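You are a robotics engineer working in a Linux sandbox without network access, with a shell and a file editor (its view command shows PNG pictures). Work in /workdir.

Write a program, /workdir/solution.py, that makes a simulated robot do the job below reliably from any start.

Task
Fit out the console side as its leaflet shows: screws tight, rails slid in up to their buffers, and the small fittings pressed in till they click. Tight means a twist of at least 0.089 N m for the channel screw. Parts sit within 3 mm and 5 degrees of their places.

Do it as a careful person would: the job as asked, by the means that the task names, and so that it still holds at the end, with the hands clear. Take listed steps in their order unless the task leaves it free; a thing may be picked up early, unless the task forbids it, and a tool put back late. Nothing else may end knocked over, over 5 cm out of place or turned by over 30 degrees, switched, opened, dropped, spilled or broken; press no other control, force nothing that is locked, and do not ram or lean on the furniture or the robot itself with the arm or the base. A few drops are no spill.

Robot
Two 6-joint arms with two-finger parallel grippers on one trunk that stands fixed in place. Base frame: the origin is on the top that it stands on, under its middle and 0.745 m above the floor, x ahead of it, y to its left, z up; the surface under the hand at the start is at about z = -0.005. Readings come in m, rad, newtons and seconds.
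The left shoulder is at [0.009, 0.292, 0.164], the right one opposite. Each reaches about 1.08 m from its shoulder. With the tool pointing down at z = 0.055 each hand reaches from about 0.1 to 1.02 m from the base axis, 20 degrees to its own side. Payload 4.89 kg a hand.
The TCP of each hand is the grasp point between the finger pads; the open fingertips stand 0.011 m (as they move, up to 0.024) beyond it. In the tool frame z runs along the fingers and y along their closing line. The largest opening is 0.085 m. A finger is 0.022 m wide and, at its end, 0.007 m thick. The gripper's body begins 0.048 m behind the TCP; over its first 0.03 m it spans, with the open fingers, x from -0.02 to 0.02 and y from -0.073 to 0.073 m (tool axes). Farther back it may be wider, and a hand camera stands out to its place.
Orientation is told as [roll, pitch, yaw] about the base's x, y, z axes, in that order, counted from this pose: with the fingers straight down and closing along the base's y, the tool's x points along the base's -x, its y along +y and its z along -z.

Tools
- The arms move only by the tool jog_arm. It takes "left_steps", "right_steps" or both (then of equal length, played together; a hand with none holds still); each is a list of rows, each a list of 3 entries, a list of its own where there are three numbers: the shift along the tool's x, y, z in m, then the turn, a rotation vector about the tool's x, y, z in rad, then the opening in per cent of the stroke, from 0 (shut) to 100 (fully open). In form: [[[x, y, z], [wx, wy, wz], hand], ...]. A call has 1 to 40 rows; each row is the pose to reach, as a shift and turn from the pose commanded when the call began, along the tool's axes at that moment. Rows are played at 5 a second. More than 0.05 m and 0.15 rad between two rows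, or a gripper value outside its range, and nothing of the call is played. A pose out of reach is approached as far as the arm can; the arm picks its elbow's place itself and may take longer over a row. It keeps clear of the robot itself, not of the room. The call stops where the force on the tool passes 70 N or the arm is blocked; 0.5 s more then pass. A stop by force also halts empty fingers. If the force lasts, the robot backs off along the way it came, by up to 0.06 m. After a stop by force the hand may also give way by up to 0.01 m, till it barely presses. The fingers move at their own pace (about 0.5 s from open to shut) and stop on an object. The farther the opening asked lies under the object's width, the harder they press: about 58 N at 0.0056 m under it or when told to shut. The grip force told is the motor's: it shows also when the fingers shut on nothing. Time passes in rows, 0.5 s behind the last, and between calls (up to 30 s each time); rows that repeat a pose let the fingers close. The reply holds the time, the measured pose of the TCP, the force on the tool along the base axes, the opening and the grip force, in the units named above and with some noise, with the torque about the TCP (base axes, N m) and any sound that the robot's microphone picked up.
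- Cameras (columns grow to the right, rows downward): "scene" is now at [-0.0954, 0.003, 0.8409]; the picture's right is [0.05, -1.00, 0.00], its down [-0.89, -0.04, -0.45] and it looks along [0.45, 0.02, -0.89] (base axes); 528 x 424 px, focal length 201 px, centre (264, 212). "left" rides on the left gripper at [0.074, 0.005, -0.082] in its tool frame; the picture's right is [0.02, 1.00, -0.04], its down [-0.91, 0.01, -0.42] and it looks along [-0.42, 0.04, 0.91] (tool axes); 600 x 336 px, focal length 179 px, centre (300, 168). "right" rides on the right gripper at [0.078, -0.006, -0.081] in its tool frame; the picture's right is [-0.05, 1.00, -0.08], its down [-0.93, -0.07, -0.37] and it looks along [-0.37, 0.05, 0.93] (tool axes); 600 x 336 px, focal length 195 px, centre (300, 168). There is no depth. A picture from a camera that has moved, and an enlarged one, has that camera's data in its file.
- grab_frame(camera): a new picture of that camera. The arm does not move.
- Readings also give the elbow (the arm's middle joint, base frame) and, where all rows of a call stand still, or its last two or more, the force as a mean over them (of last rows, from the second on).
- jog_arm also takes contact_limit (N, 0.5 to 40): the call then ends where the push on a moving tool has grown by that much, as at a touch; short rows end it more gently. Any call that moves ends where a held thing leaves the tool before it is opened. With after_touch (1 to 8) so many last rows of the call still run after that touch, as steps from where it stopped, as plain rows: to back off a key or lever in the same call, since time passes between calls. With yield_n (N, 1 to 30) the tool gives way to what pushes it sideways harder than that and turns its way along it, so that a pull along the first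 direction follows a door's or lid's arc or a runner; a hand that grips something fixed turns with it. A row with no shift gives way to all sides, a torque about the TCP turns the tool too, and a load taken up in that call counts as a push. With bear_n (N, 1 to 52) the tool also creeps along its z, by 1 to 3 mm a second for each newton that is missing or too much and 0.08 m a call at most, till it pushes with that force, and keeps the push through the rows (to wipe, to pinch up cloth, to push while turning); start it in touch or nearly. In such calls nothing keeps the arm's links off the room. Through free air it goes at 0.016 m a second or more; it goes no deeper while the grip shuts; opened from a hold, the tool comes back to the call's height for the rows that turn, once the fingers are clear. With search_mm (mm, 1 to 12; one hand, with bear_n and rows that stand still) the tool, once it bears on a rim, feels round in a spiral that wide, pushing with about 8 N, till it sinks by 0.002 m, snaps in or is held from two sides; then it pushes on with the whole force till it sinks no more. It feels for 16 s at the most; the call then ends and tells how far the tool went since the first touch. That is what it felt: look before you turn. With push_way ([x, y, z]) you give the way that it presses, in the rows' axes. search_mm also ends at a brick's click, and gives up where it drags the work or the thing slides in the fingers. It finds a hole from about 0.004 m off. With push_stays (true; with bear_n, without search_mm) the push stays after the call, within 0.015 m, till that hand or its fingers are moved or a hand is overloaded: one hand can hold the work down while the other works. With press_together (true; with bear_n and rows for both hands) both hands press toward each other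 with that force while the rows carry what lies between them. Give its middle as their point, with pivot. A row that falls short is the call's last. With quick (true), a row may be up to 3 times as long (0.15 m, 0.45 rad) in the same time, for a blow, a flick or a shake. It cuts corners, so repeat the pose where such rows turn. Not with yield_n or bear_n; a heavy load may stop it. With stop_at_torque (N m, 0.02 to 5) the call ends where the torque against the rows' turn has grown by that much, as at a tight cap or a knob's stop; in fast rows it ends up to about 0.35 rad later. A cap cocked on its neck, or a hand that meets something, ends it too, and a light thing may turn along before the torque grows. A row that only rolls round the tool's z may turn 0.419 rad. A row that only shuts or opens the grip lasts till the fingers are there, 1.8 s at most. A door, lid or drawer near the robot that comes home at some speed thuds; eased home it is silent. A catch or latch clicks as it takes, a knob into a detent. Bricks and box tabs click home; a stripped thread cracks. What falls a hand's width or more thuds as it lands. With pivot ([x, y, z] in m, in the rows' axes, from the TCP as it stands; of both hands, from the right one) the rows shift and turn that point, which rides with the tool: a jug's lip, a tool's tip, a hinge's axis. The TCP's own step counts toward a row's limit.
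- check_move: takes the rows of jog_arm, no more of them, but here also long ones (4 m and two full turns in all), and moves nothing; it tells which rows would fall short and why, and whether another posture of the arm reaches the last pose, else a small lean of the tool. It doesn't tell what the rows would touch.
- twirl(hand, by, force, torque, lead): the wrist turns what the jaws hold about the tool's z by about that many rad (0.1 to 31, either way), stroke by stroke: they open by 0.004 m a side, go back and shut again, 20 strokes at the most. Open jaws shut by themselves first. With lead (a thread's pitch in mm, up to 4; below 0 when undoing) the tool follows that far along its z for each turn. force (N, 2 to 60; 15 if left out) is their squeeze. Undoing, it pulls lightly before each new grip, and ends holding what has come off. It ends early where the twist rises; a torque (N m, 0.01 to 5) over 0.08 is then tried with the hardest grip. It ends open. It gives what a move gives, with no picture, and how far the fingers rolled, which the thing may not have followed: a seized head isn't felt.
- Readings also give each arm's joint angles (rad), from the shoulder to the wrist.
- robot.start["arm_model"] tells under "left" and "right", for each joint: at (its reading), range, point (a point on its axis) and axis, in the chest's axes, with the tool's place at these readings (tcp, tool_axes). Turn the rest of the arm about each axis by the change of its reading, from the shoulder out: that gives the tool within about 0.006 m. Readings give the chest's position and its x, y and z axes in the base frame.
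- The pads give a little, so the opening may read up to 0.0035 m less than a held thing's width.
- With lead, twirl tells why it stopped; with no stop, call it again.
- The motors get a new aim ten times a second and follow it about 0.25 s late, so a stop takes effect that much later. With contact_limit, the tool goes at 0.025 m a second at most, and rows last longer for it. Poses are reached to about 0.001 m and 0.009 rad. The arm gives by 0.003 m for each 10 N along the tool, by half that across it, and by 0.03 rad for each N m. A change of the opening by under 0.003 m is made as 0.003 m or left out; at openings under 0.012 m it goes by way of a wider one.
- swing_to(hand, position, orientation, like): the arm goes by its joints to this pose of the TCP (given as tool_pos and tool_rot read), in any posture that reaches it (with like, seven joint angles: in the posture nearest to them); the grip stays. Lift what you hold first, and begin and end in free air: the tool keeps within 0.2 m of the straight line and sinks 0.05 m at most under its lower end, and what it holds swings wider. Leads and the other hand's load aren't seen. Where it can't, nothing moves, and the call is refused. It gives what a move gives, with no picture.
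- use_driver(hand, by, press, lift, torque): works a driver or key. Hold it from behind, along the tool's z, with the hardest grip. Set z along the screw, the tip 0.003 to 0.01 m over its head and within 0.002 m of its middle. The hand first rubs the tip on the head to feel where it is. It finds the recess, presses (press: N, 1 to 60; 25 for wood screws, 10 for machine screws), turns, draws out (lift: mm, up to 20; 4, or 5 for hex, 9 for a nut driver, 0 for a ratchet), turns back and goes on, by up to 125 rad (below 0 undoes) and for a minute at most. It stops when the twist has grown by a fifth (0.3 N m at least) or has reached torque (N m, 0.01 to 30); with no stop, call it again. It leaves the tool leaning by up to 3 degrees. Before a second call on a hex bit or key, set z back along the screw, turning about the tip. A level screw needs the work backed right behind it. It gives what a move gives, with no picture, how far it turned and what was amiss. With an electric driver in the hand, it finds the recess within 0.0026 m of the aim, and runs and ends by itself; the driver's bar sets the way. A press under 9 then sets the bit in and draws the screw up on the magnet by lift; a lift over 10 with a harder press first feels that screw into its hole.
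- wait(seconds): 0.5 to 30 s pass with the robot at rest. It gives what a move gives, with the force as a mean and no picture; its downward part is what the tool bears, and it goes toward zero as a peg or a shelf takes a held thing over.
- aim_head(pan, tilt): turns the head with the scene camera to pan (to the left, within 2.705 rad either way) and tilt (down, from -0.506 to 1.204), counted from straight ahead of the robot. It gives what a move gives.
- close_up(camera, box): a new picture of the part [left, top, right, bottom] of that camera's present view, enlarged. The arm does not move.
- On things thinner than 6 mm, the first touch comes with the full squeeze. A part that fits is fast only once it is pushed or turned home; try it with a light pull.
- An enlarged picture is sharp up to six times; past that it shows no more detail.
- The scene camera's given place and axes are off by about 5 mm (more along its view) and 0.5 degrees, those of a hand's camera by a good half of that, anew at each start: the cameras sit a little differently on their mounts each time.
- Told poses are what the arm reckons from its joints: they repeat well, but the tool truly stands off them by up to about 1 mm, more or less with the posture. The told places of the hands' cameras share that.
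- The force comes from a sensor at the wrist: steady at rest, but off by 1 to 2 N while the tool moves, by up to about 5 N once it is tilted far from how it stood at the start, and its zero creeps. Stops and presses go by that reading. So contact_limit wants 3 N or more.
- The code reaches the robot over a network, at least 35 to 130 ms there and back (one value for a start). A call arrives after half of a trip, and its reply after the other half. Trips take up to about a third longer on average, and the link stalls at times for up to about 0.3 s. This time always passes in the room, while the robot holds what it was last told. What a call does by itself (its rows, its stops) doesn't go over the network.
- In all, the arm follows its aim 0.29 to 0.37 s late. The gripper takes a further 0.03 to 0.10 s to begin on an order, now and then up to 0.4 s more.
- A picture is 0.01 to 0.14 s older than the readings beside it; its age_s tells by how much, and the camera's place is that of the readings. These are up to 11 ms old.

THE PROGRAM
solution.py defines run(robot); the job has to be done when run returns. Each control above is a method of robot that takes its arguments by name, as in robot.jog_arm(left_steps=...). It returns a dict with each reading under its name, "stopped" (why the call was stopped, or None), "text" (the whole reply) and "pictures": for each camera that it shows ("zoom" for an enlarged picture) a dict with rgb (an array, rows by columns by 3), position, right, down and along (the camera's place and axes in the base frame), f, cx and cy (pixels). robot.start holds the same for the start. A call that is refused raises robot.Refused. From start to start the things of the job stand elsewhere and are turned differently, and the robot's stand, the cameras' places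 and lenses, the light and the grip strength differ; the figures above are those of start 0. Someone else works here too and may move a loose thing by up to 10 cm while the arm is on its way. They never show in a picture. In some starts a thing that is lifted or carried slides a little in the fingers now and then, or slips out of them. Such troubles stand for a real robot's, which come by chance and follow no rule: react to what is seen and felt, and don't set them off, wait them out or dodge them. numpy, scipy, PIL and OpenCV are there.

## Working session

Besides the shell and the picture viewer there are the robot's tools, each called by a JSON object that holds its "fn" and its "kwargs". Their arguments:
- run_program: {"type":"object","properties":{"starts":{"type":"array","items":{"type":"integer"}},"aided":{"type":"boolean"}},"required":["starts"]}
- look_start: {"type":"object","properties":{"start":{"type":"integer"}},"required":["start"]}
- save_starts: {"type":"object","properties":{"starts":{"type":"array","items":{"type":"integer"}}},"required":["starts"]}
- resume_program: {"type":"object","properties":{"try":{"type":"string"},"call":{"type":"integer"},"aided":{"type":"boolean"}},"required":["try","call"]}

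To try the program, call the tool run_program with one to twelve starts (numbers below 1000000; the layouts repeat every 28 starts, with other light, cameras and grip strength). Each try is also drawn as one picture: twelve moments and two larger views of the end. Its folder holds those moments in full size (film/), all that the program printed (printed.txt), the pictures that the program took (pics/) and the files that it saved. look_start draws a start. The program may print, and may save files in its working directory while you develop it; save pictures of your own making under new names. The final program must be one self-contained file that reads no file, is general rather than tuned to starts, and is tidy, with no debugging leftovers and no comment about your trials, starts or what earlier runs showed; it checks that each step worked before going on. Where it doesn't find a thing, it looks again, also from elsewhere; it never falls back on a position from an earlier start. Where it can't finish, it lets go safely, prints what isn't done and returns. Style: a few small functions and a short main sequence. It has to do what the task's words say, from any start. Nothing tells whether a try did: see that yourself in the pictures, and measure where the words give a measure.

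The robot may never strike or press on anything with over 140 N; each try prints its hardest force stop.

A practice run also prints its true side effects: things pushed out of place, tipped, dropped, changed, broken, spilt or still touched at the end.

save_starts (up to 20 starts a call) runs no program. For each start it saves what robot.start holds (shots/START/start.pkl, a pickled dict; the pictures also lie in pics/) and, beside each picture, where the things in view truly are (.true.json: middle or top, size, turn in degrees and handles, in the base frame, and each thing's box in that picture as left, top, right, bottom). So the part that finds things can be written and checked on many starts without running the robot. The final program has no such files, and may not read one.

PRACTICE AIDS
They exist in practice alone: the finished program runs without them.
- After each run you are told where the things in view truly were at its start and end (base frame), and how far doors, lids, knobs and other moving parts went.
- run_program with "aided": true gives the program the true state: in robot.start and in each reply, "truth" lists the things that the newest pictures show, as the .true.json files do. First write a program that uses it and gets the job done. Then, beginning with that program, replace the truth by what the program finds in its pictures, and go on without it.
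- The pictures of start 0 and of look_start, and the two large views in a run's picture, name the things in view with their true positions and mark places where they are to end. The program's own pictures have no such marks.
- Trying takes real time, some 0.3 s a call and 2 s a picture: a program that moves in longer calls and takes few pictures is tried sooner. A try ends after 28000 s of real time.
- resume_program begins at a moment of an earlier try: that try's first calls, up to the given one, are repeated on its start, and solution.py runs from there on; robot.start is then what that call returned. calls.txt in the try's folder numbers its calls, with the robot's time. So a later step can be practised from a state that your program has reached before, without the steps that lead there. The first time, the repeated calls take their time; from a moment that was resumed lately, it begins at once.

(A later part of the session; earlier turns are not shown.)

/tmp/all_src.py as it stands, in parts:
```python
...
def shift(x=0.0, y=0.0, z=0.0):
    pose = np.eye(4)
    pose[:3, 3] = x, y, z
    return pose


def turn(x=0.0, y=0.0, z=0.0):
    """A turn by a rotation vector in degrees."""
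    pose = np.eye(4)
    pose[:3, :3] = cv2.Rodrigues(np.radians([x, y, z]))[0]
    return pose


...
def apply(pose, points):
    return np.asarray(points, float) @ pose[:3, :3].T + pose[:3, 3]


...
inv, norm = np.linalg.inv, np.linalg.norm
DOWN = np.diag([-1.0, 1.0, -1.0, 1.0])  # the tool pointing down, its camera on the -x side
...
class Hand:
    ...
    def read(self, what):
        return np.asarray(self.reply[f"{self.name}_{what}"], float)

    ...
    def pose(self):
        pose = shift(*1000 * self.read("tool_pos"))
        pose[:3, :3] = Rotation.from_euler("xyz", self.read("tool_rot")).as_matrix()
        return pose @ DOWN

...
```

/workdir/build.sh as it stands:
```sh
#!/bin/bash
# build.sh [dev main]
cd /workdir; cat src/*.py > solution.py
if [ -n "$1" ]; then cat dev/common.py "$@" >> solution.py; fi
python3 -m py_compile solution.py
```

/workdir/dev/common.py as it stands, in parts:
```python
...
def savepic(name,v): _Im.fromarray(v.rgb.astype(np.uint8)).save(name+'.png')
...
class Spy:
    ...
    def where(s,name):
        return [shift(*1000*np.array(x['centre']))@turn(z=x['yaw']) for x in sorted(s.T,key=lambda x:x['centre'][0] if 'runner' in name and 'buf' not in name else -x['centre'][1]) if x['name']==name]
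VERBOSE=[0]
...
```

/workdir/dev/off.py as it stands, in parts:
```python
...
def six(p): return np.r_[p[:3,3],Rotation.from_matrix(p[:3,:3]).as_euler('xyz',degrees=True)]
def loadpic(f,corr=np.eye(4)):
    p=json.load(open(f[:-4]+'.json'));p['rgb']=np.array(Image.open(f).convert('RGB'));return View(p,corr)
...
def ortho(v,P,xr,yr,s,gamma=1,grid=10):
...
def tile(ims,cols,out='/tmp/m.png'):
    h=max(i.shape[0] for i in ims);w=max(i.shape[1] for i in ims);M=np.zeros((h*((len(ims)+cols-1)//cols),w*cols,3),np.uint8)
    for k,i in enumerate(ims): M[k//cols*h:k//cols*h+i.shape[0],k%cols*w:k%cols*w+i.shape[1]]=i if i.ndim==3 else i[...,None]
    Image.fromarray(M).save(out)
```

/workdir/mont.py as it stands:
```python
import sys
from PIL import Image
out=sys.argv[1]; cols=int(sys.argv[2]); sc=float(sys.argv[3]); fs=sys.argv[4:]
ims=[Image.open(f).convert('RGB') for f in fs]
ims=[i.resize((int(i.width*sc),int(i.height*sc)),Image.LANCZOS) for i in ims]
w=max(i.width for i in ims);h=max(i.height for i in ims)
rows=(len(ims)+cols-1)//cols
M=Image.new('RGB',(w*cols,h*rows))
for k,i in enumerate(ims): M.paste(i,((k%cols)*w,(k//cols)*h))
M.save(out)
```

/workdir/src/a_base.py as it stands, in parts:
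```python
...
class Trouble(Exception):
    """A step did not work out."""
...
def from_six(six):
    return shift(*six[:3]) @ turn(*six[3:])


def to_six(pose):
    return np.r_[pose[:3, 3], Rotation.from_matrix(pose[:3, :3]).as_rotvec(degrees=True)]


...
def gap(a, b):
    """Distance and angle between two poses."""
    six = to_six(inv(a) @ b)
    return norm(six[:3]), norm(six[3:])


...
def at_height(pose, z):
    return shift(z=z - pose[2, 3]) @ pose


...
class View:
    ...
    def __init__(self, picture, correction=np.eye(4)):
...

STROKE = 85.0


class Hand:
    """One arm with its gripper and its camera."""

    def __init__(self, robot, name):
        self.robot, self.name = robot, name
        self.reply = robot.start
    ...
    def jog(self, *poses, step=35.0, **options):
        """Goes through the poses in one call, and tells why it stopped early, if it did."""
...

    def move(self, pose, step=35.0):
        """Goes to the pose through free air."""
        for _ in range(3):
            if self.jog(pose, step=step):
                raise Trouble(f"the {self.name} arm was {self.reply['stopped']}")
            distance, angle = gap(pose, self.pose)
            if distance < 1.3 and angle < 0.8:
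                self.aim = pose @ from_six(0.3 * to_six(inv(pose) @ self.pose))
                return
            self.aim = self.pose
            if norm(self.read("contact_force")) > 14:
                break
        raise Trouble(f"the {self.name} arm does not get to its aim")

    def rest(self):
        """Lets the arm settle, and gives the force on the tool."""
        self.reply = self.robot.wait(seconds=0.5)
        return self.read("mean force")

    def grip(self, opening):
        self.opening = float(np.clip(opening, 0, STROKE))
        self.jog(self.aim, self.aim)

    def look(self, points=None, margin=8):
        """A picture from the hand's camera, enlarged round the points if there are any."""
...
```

View /tmp/m.png

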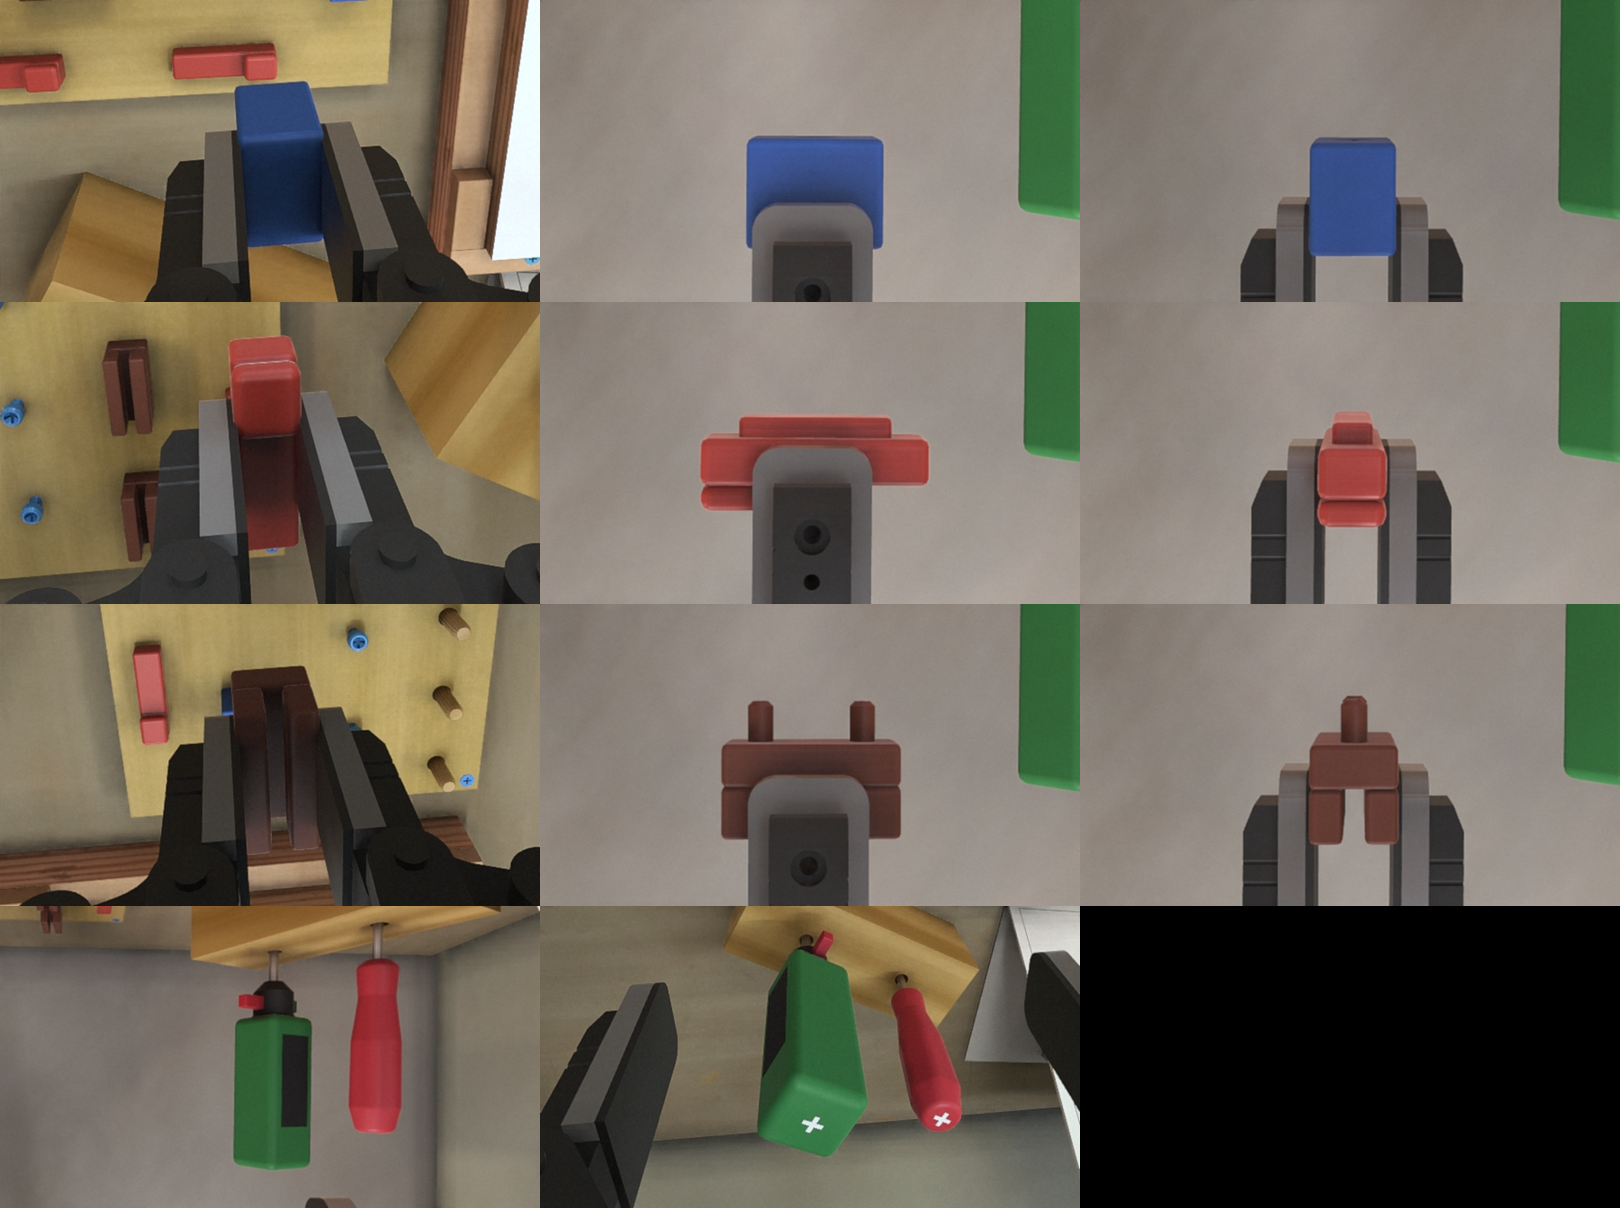

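View /workdir/runs/014_start0/film.png

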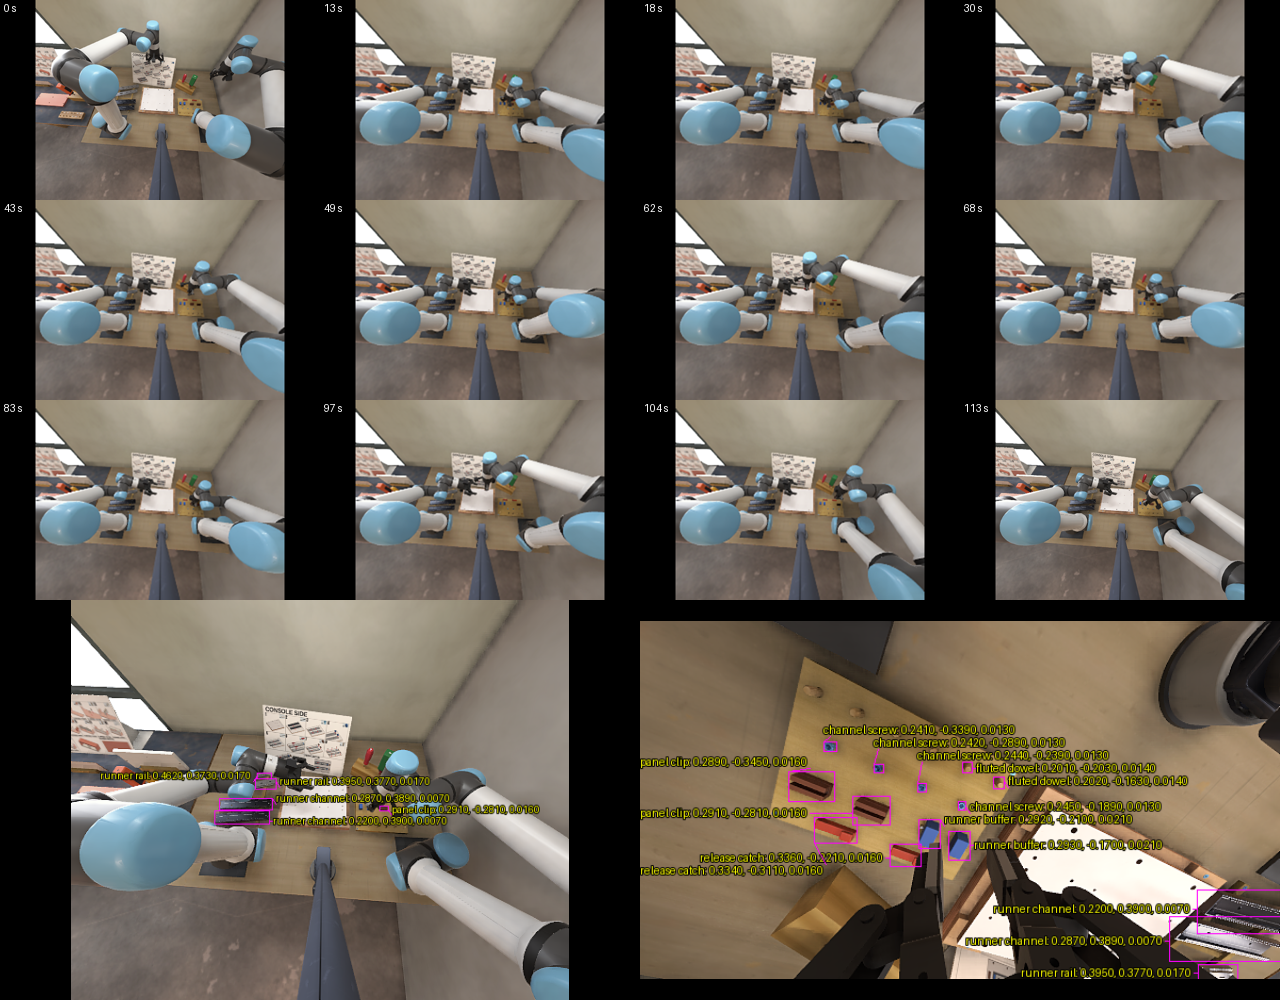

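```bash
cd /workdir && tail -c 1200 runs/014_start0/printed.txt; python3 -c "
import pickle,numpy as np
np.set_printoptions(precision=3,suppress=True)
s=pickle.load(open('shots/0/start.pkl','rb'))
print([k for k in s if k not in('text','pictures')])
m=s['arm_model']['right']
print(m)
"; cat dev/m_reach.py | head -40
```

```text
 (right hand): the force on the tool passed its limit at 70 N (the readings are from after the stop); the commanded pose is now the measured one
15.8 58.0
[ 0.16 -0.07 -0.15]
 #76 r [ 232.3 -202.6  157.4 -151.9] e [-31.  -39.1   2.6   0.5  -0.1 -29.1] F [ 0.2  0.3 -0.1] w 27.7  the right forearm leant on something, up to 42 N | stopped in row 10 (right hand): the arm was blocked (forearm on something outside); the commanded pose is now the measured one
Traceback (most recent call last):
  File "solution.py", line 348, in run
    R.move(at_height(G,160));R.grip(w+14); R.move(shift(z=25)@G); print(R.jog(G,contact_limit=6)); R.grip(0); print(R.width,R.read('finger_force'))
    ~~~~~~^^^^^^^^^^^^^^^^^^
  File "solution.py", line 154, in move
    raise Trouble(f"the {self.name} arm was {self.reply['stopped']}")
<run_path>.Trouble: the right arm was stopped in row 10 (right hand): the arm was blocked (forearm on something outside); the commanded pose is now the measured one
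['stopped', 'time', 'left_tool_pos', 'left_tool_rot', 'left_contact_force', 'left_ft_torque', 'left_gripper_width', 'left_finger_force', 'left_joint angles', 'left_elbow', 'right_tool_pos', 'right_tool_rot', 'right_contact_force', 'right_ft_torque', 'right_gripper_width', 'right_finger_force', 'right_joint angles', 'right_elbow', 'chest position', 'chest axes', 'head pan, tilt', 'arm_model']
{'at': [-0.37769, -0.46984, 0.0, 2.09631, 1.62682, 1.5701, -0.37751], 'range': [[-2.96706, 2.96706], [-1.65806, 1.95477], [0.0, 0.0], [0.03491, 2.86234], [-1.15192, 4.76475], [-2.96706, 2.96706], [-3.05433, 3.05433]], 'point': [[0.06, -0.42, 0.0], [0.1109, -0.2917, 0.0], [0.1109, -0.2917, 0.0], [-0.1163, -0.3425, 0.379], [0.2475, -0.4869, 0.3572], [0.2943, -0.3688, 0.3572], [0.3874, -0.4056, 0.2572]], 'axis': [[0.0, 0.0, 1.0], [0.3688, 0.9295, 0.0], [0.0, 0.0, 0.0], [0.3688, 0.9295, 0.0], [-0.3688, -0.9295, 0.0], [-0.9295, 0.3688, -0.0005], [0.0007, 0.0005, -1.0]], 'slides': [False, False, False, False, False, False, False], 'tcp': [0.3875, -0.4056, 0.1152], 'tool_axes': [[-1.0, 0.0002, -0.0007], [0.0002, 1.0, 0.0005], [0.0007, 0.0005, -1.0]]}
def run(robot):
    robot=Spy(robot); L,R=Hand(robot,'left'),Hand(robot,'right')
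    R.move(shift(330,-300,300)@DOWN); L.move(shift(400,250,260)@DOWN)
    def row(h,p,op=60):
        r=to_six(inv(h.aim)@p); return [(r[:3]/1000).tolist(),np.radians(r[3:]).tolist(),op]
    def ok(h,G):
        pre=G.copy(); pre[:3,3]=(380,200,120)
        t=robot.check_move(**{h.name+'_steps':[row(h,p) for p in (pre,shift(z=70)@G,G)]})['text']
        return '#' if 'every' in t else 'o' if 'other arm' in t else 'j' if 'joint' in t else '.'
    CH=((220,390,-83),(182,403,-93),(256,406,-85),(189,327,-95),(131,214,-76),(61,210,-83),(135,233,-65))
    for x,y,yaw in CH:
        P=shift(x,y,4)@turn(z=yaw)
        for side in (0,180):
            print(x,y,side,'  '.join('%d:'%off+''.join(ok(L,P@shift(off,0,7)@turn(y=lean)@turn(z=side)@shift(z=21)@DOWN) for lean in (-45,-30,-15,0,15,30,45)) for off in (-70,-35,0,35,70,100)))
    for park in (shift(520,480,520)@DOWN, shift(600,420,750)@turn(y=-60)@DOWN):
        L.move(park); print(L.read('joint angles'))
        for x,y,yaw in CH:
            P=shift(x,y,4)@turn(z=yaw)
            print(x,y,'  '.join('%d:'%off+''.join(ok(R,P@shift(off,0,7)@turn(y=lean)@turn(z=side)@shift(z=21)@DOWN) for side in (0,180) for lean in (0,15)) for off in (-35,0,35,70)))
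```

```bash
cd /workdir && python3 mont.py /tmp/m.png 5 0.62 $(for i in $(seq 0 19); do ls shots/$i/pics/*scene.png; done)
```

```text
(no output)
```

View /tmp/m.png

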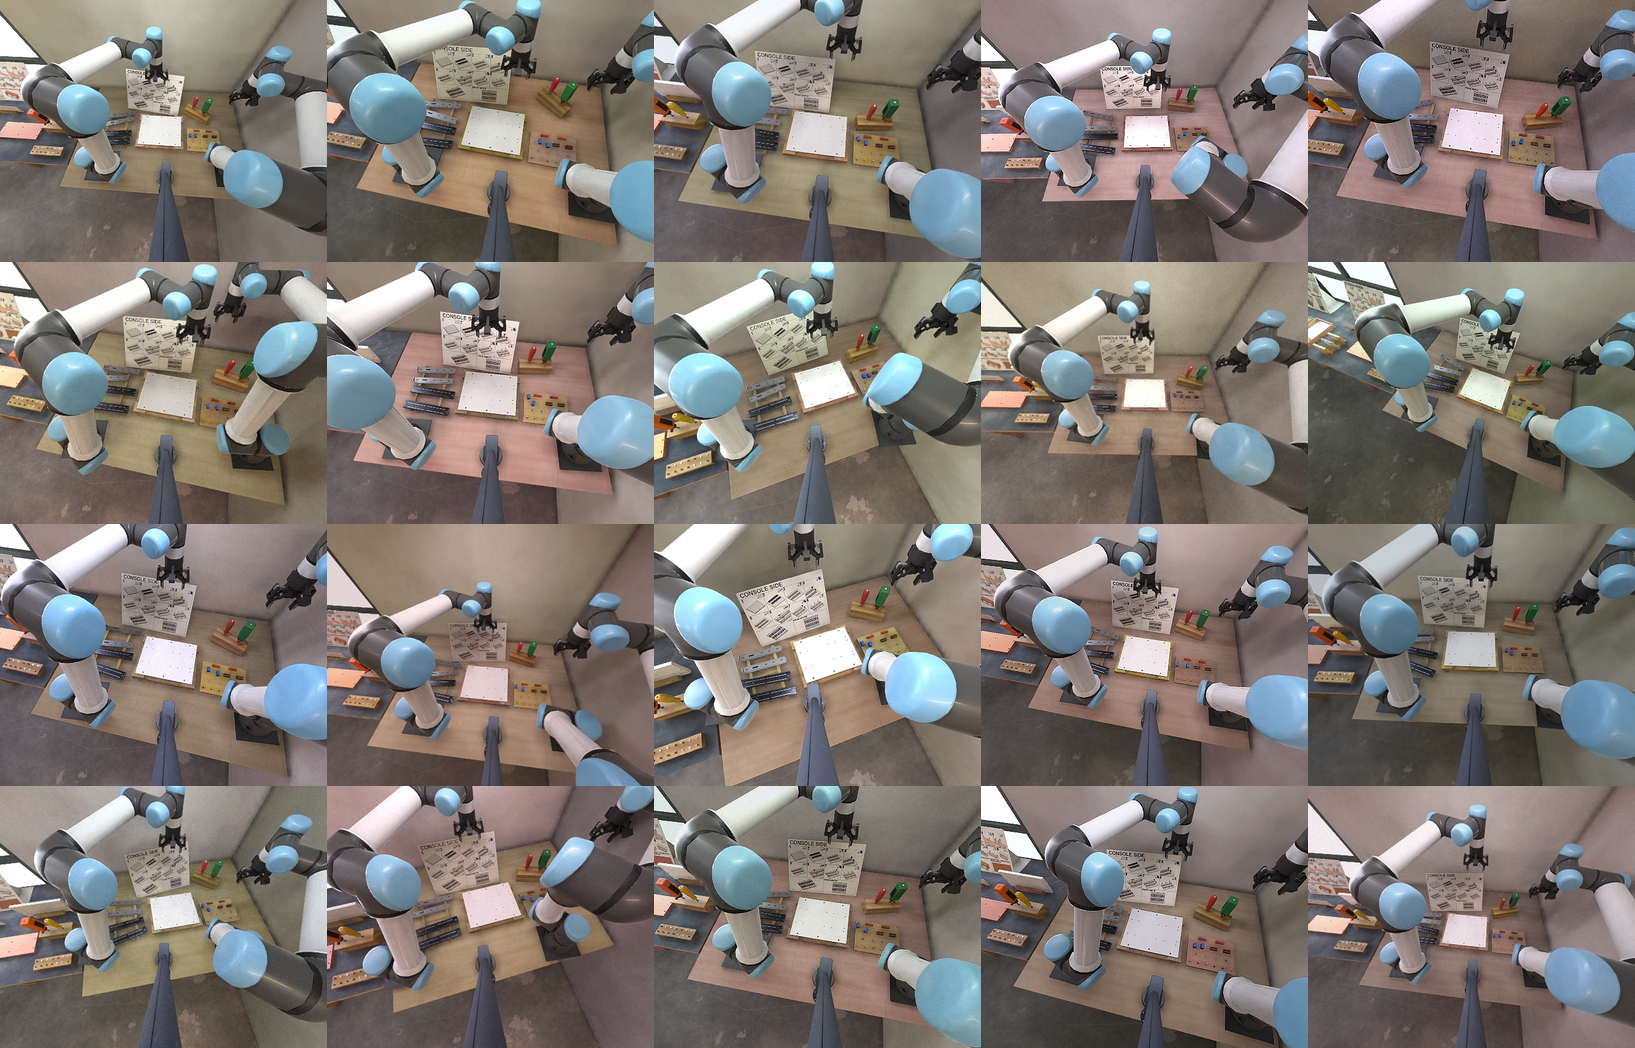

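```bash
cd /workdir
cat > /tmp/w.py <<'E'
exec(open('/workdir/dev/off.py').read())
ims=[]
for i in range(20):
    f=glob.glob(f'shots/{i}/pics/*scene.png')[0]; v=loadpic(f)
    T=[]
    for g in glob.glob(f'shots/{i}/pics/*.true.json'):
        t=json.load(open(g)); T+=t['things'] if isinstance(t,dict) else t
    if i==0: print(sorted({t['name'] for t in T})); print([t for t in T if 'side' in t['name'] or 'tray' in t['name']][:2])
    p=[t for t in T if t['name'] in('console side','side panel')]
    if not p: p=[t for t in T if 'side' in t['name']]
    if not p: print(i,'none'); continue
    print(i,p[0]['centre'],p[0]['yaw'])
E
python3 /tmp/w.py
```

```text
['channel screw', 'fluted dowel', 'panel clip', 'release catch', 'runner buffer', 'runner channel', 'runner rail']
[]
0 none
1 [0.307, 0.072, 0.023] -91.0
2 none
3 [0.324, 0.0, 0.028] -87.0
4 [0.584, 0.176, 0.124] -92.0
5 [0.323, 0.004, 0.029] -98.0
6 [0.592, 0.106, 0.125] -97.0
7 none
8 none
9 [0.614, 0.11, 0.128] -95.0
10 [0.623, 0.132, 0.131] -98.0
11 [0.59, 0.162, 0.13] -84.0
12 none
13 [0.614, 0.131, 0.128] -92.0
14 none
15 [0.591, 0.039, 0.124] -72.0
16 [0.587, 0.047, 0.123] -84.0
17 none
18 none
19 [0.578, 0.165, 0.126] -86.0
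```

```bash
cd /workdir && cat > /tmp/w.py <<'E'
exec(open('/workdir/dev/off.py').read())
ims=[]
for i in range(20):
    s=pickle.load(open(f'shots/{i}/start.pkl','rb'))
    print(i,np.array(s['left_tool_pos'])*1000,np.array(s['right_tool_pos'])*1000,np.array(s['right_tool_rot']),np.array(s['right_joint angles']),np.array(s['head pan, tilt']))
    f=glob.glob(f'shots/{i}/pics/*scene.png')[0]; v=loadpic(f)
    im=ortho(v,shift(z=-5)@turn(z=-90),(-100,1000),(-300,1000),.3,grid=200); cv2.putText(im,str(i),(20,40),0,1,(255,0,0),2); ims.append(im)
tile(ims,5)
E
python3 /tmp/w.py
```

```text
0 [555.4  79.6 258.3] [ 387.4 -405.5  279.1] [0. 0. 0.] [-0.38 -0.47  0.    2.1   1.63  1.57 -0.38] [0.05 1.1 ]
1 [474.7  -2.  262.5] [ 436.6 -352.3  279.2] [0. 0. 0.] [-0.18 -0.31  0.    2.    1.69  1.57 -0.18] [0.18 1.12]
2 [560.3 -18.6 323.7] [ 397.  -396.4  361.1] [-0.  0. -0.] [-0.34 -0.43  0.    1.87  1.44  1.57 -0.34] [0.14 1.1 ]
3 [472.7 -47.6 270.3] [ 316.  -463.3  334.3] [0. 0. 0.] [-0.71 -0.66  0.    2.04  1.37  1.57 -0.71] [0.04 1.09]
4 [559.1  47.3 347.4] [ 463.4 -316.7  270.7] [0. 0. 0.] [-0.08 -0.22  0.    1.96  1.74  1.57 -0.08] [0.21 1.11]
5 [464.8 -93.8 294.5] [ 653.  -282.1  271.2] [0. 0. 0.] [0.01 0.26 0.   1.48 1.73 1.57 0.01] [0.05 1.09]
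6 [473.   37.3 298.7] [ 429.9 -429.5  330.6] [-0. -0. -0.] [-0.39 -0.35  0.    1.9   1.55  1.57 -0.39] [0.06 1.11]
7 [470.2 -65.8 275. ] [ 389.6 -531.8  314.9] [0. 0. 0.] [-0.72 -0.41  0.    1.97  1.56  1.57 -0.72] [-0.07  1.13]
8 [553.   92.9 323.7] [ 397.8 -395.8  316.3] [-0.  0.  0.] [-0.33 -0.44  0.    1.98  1.55  1.57 -0.33] [0.11 1.06]
9 [474.7  -1.8 260.8] [ 436.2 -416.8  268. ] [-0. -0.  0.] [-0.36 -0.33  0.    2.04  1.72  1.57 -0.36] [0.28 1.14]
10 [559.6  38.5 319.2] [ 450.4 -408.8  353.1] [0. 0. 0.] [-0.32 -0.3   0.    1.81  1.51  1.57 -0.32] [0.13 1.08]
11 [553.   96.2 273.6] [ 342.2 -329.   348.4] [ 0. -0.  0.] [-0.16 -0.55  0.    1.96  1.41  1.57 -0.16] [0.09 0.92]
12 [560.3 -26.1 315.4] [ 384.9 -407.6  336.7] [0. 0. 0.] [-0.39 -0.47  0.    1.95  1.48  1.57 -0.39] [-0.1   1.17]
13 [553.2  94.9 279. ] [ 448.6 -336.9  293.6] [0. 0. 0.] [-0.13 -0.28  0.    1.94  1.67  1.57 -0.13] [0.14 1.11]
14 [560.7  14.7 331.1] [ 413.8 -379.9  330.5] [-0. -0.  0.] [-0.27 -0.39  0.    1.92  1.53  1.57 -0.27] [0.08 1.09]
15 [560.4 -33.2 302.8] [ 364.5 -427.7  284.3] [ 0. -0. -0.] [-0.48 -0.54  0.    2.12  1.58  1.57 -0.48] [0.02 1.14]
16 [603.4 -20.5 274.7] [ 410.8 -608.9  335.3] [-0.  0.  0.] [-0.84 -0.28  0.    1.84  1.56  1.57 -0.84] [-0.16  1.15]
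17 [560.   31.5 326.3] [ 404.7 -388.6  285.8] [0. 0. 0.] [-0.31 -0.42  0.    2.05  1.64  1.57 -0.3 ] [0.19 1.11]
18 [632.8  43.5 282.1] [ 447.2 -338.9  353.7] [0. 0. 0.] [-0.14 -0.28  0.    1.79  1.51  1.57 -0.14] [0.26 1.02]
19 [561.1  15.9 355.4] [ 420.7 -371.7  285.6] [ 0. -0.  0.] [-0.24 -0.37  0.    2.02  1.66  1.57 -0.24] [0.07 1.02]
```

View /tmp/m.png

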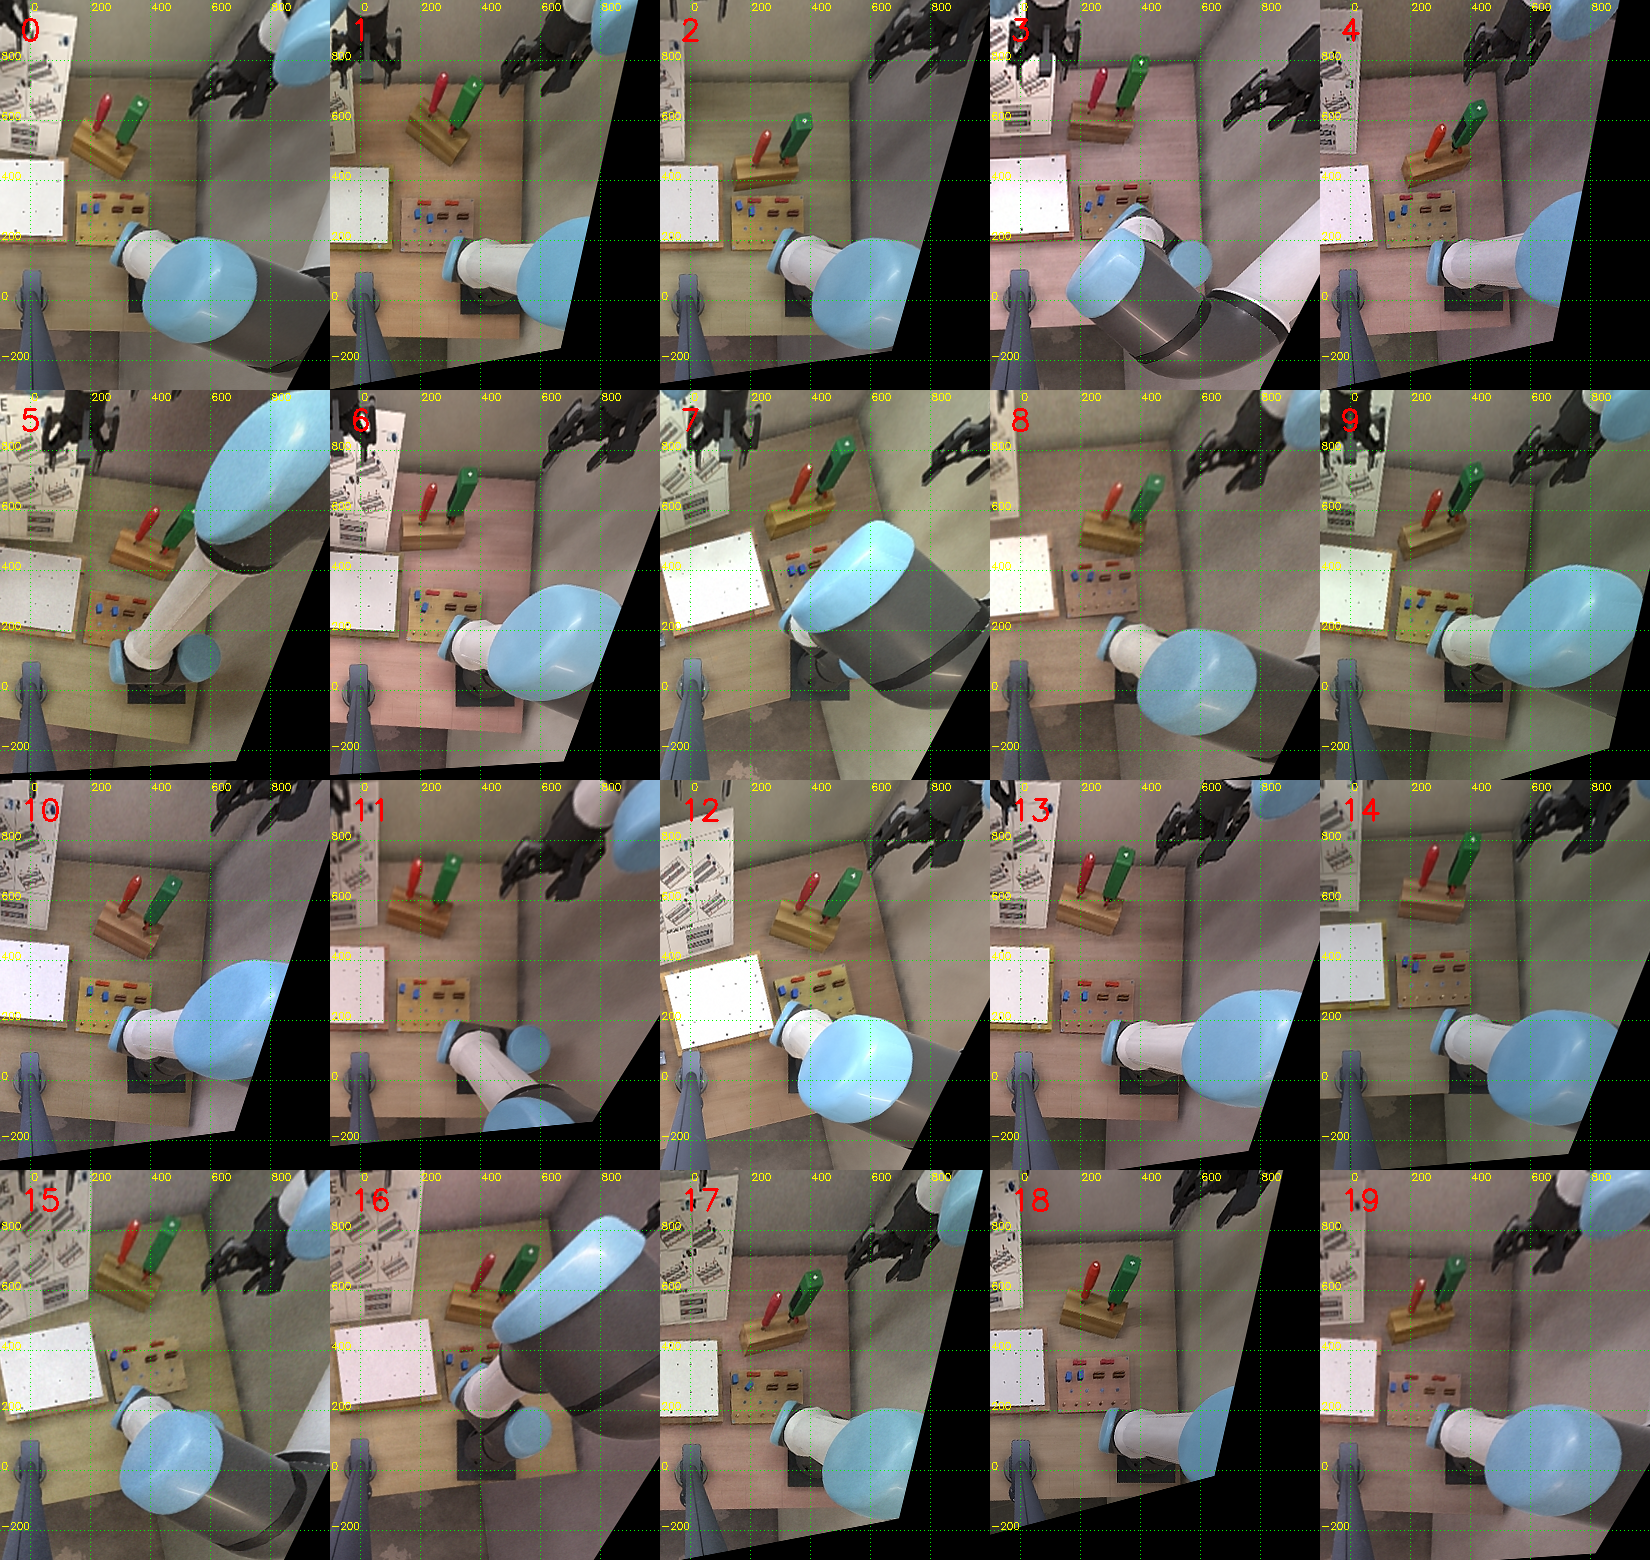

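```bash
cd /workdir
cat > /tmp/w.py <<'E'
exec(open('/workdir/dev/off.py').read())
def skeleton(side,pose):
    base=np.array([60,420*side,164.]);z=pose[:3,2]
    W=pose[:3,3]-242*z; d=W-base; r=np.hypot(*d[:2])
    q=np.arctan2(d[1],d[0])+side*np.arcsin(min(134/r,1))
    out=np.array([np.cos(q),np.sin(q),0]); a=-side*np.array([-np.sin(q),np.cos(q),0])
    n=-side*np.cross(a,z); W2=W+100*n/norm(n); W1=W2-127*a
    s,h=(W1-base)@out,(W1-base)[2]; D=np.hypot(s,h)
    e=np.arctan2(h,s)+np.arccos(np.clip((425**2+D*D-392**2)/(850*D),-1,1))
    E=base+425*(np.cos(e)*out+[0,0,np.sin(e)])+7*a
    return D,r,[(E,38),(E+20*a,55),(W1-20*a,40)]
for i in range(20):
    T=[]
    for g in glob.glob(f'shots/{i}/pics/*.true.json'):
        t=json.load(open(g)); T+=t['things'] if isinstance(t,dict) else t
    def W(n): return sorted({tuple(1000*np.array(t['centre']))+(t['yaw'],) for t in T if t['name']==n},key=lambda c:-c[1])
    c=W('release catch'); dr=[t for t in T if 'electric' in t['name']]
    if len(c)<2: print(i,'few',c); continue
    P=shift(c[0][0],c[0][1],36)@turn(z=c[0][3])@shift(-270,-20.3)
    pts={'dow':[(u,-115,15) for u in range(215,416,40)],'scr':[(u,-71,200) for u in range(240,391,50)],'clip':[(330,-23,15),(395,-23,15)],'cat':[(270,20,15),(360,20,15)]}
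    if dr: pts['drv']=[(*apply(inv(P),1000*np.array(dr[0]['centre']))[:2],250)]
    s='%2d %s '%(i,six(P)[[0,1,5]].round())
    for side in (1,-1):
        s+=' | '
        for k,ps in pts.items():
            s+=' '+k+':'
            for p in ps:
                D,r,sp=skeleton(side,P@shift(*p)@DOWN); w=min(600-apply(inv(P),c)[0]-rr for c,rr in sp)
                s+='R' if D>805 else 'w' if w<8 else 's' if r<(228 if p[2]<50 else 185) else '.'
    print(s,np.round(pts.get('drv',[[0,0]])[0][:2]))
E
python3 /tmp/w.py
```

```text
 0 [320.  49. -91.]  |  dow:...... scr:.... clip:.. cat:.. |  dow:..ssss scr:w... clip:.. cat:.. [0 0]
 1 [305.  71. -91.]  |  dow:...... scr:.... clip:.. cat:.. drv:. |  dow:.wwsss scr:ww.. clip:.. cat:.. drv:. [338. 210.]
 2 [315.  54. -90.]  |  dow:...... scr:.... clip:.. cat:.. |  dow:..ssss scr:w... clip:.. cat:.. [0 0]
 3 [325.  -0. -87.]  |  dow:...... scr:.... clip:.. cat:.. drv:R |  dow:.sssss scr:.... clip:.. cat:.. drv:. [307. 214.]
 4 [293.  76. -87.]  |  dow:...... scr:.... clip:.. cat:.. drv:R |  dow:...sss scr:w... clip:.. cat:.. drv:. [406. 127.]
 5 [321.   4. -98.]  |  dow:...... scr:.... clip:.. cat:.. drv:R |  dow:wwssss scr:w.ss clip:ss cat:.. drv:. [388. 154.]
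 6 [326.  29. -94.]  |  dow:...... scr:.... clip:.. cat:.. drv:R |  dow:..ssss scr:w..s clip:.s cat:.. drv:. [291. 212.]
 7 [338. -69. -76.]  |  dow:....RR scr:..RR clip:.R cat:.R |  dow:...... scr:.... clip:.. cat:.. [0 0]
 8 [356.  50. -84.]  |  dow:...... scr:.... clip:.. cat:.. drv:R |  dow:...... scr:.... clip:.. cat:.. drv:. [399.  98.]
 9 [320.  20. -97.]  |  dow:...... scr:.... clip:.. cat:.. drv:R |  dow:wwwsss scr:w..s clip:.s cat:.. drv:. [305. 220.]
10 [320.  32. -96.]  |  dow:...... scr:.... clip:.. cat:.. drv:R |  dow:wwwsss scr:ww.s clip:.s cat:.. drv:. [369. 172.]
11 [300.  74. -90.]  |  dow:...... scr:.... clip:.. cat:.. drv:. |  dow:.wwsss scr:ww.. clip:.. cat:.. drv:. [302. 220.]
12 [245. -90. -77.]  |  dow:....RR scr:..RR clip:.R cat:.. |  dow:ssssss scr:.s.. clip:.. cat:.. [0 0]
13 [306.  71. -92.]  |  dow:...... scr:.... clip:.. cat:.. drv:. |  dow:wwwwss scr:ww.. clip:.. cat:.. drv:. [311. 237.]
14 [363.  51. -87.]  |  dow:...... scr:.... clip:.. cat:.. drv:R |  dow:....ss scr:.... clip:.. cat:.. drv:. [351. 176.]
15 [319. -61. -79.]  |  dow:.....R scr:..RR clip:.R cat:.. drv:R |  dow:sssss. scr:.... clip:.. cat:.. drv:. [325. 195.]
16 [336. -84. -84.]  |  dow:....RR scr:..RR clip:.R cat:.R drv:R |  dow:ssssss scr:.... clip:.. cat:.. drv:. [358. 130.]
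17 [299.  66. -89.]  |  dow:...... scr:.... clip:.. cat:.. |  dow:.w.sss scr:w... clip:.. cat:.. [0 0]
18 [315.  77. -88.]  |  dow:...... scr:.... clip:.. cat:.. |  dow:...sss scr:w... clip:.. cat:.. [0 0]
19 [301.  64. -93.]  |  dow:...... scr:.... clip:.. cat:.. drv:. |  dow:wwwwss scr:ww.s clip:.s cat:.. drv:. [323. 208.]
```

```bash
cd /workdir
python3 - <<'E'
import re
s=open('/workdir/src/a_base.py').read()
a=s.index('    def move(self'); b=s.index('    def rest(self')
s=s[:a]+'''    def move(self, *poses, step=35.0):
        """Goes through the poses in free air."""
        for _ in range(3):
            if self.jog(*poses, step=step):
                raise Trouble(f"the {self.name} arm was {self.reply['stopped']}")
            distance, angle = gap(poses[-1], self.pose)
            if distance < 2 and angle < 1:
                return
            self.aim, poses = self.pose, poses[-1:]
            if norm(self.read("contact_force")) > 14:
                break
        raise Trouble(f"the {self.name} arm does not get to its aim")

'''+s[b:]
s=s.replace('''STROKE = 85.0

''','''STROKE = 85.0


def tip_reach(width):
    """How far the fingertips stand beyond the TCP at this opening."""
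    return np.sqrt(57.15 ** 2 - (width / 2 - 5.5) ** 2) - 33.15

''')
open('/workdir/src/a_base.py','w').write(s)
E
cat >> dev/common.py <<'E'
def start0(robot):
    robot=Spy(robot); L,R=Hand.__new__(Hand),Hand.__new__(Hand)
    for h,n in((L,'left'),(R,'right')):
        r=robot.wait(seconds=.5); r['pictures']=robot.grab_frame(camera=n)['pictures']; robot.start=r; h.__init__(robot,n)
        h.opening=h.width if h.read('finger_force')<5 else 0; h.opening=min(h.opening,85)
    L.correction=from_six([-0.2,.55,.6,-.04,-.18,-.16]); R.correction=from_six([-1.48,.9,-3,.13,.15,-.3])
    return robot,L,R,shift(321.5,49.45,36.4)@turn(z=-91.24)
def grasp_at(x,tip,width,lean=0,side=0):
    return shift(x,0,tip+6*abs(np.sin(np.radians(lean))))@turn(y=lean)@turn(z=side)@shift(z=tip_reach(width))@DOWN
E
cat > dev/m1.py <<'E'
def run(robot):
    robot,L,R,PN=start0(robot); VERBOSE[0]=1
    R.move(shift(400,-300,420)@DOWN,shift(340,-170,660)@DOWN); print(R.read('elbow'))
    L.move(shift(380,300,200)@turn(z=-90)@DOWN); L.look()
    CH=robot.where('runner channel'); print([six(c) for c in CH])
    for C,lane,lean in((CH[1],45,15),(CH[0],-45,30)):
        C=at_height(C,36.4-42+9)
        g=grasp_at(85,3,45,lean); G=C@g
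        L.opening=60; L.move(shift(z=70)@G); L.move(shift(z=20)@G); L.jog(G,contact_limit=6); L.grip(48); L.grip(0)
        H=inv(L.pose)@C; print('H',to_six(g@H),L.width); H=inv(g)@shift(x=to_six(g@H)[0],z=to_six(g@H)[2])
        L.move(at_height(G,120),step=15); print(L.rest(),L.read('ft_torque'))
        S=PN@shift(-21,lane,0); peg=shift(85,0,-6)
        def tool(z,pitch,yaw=0): return S@peg@shift(z=z)@turn(0,pitch,yaw)@inv(peg)@inv(H)
        def now(): return to_six(inv(S@peg)@L.pose@H@peg)
        L.move(tool(50,0),step=20); L.move(tool(11,1.3),step=15); print(L.rest(),now()); savepic('hover%d'%lane,L.look())
        print([six(inv(S)@c) for c in robot.where('runner channel') if gap(c,S)[0]<40])
        L.jog(tool(1,1.3),contact_limit=5,step=2); print(now())
        if now()[2]>4.5:
            L.jog(L.aim,L.aim,bear_n=10,search_mm=3,push_way=(-L.aim[2,:3]).tolist()); print(now())
        S=S@shift(*now()[:2])
        VERBOSE[0]=2
        for z,p,y in((1.5,0,0),(1.5,-.3,1),(1.5,-.3,-1),(1,-.3,0)):
            L.jog(tool(z,p,y)); print(now(),L.read('ft_torque'))
        L.jog(tool(-3,0),contact_limit=15,step=2); print(now(),L.read('ft_torque'))
        L.jog(*[L.aim]*6,bear_n=25,push_way=(-L.aim[2,:3]).tolist()); print(now(),L.read('ft_torque'))
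        VERBOSE[0]=1
        L.grip(56); L.move(shift(z=90)@L.aim); savepic('done%d'%lane,L.look())
E
./build.sh dev/m1.py
```

```text
(no output)
```

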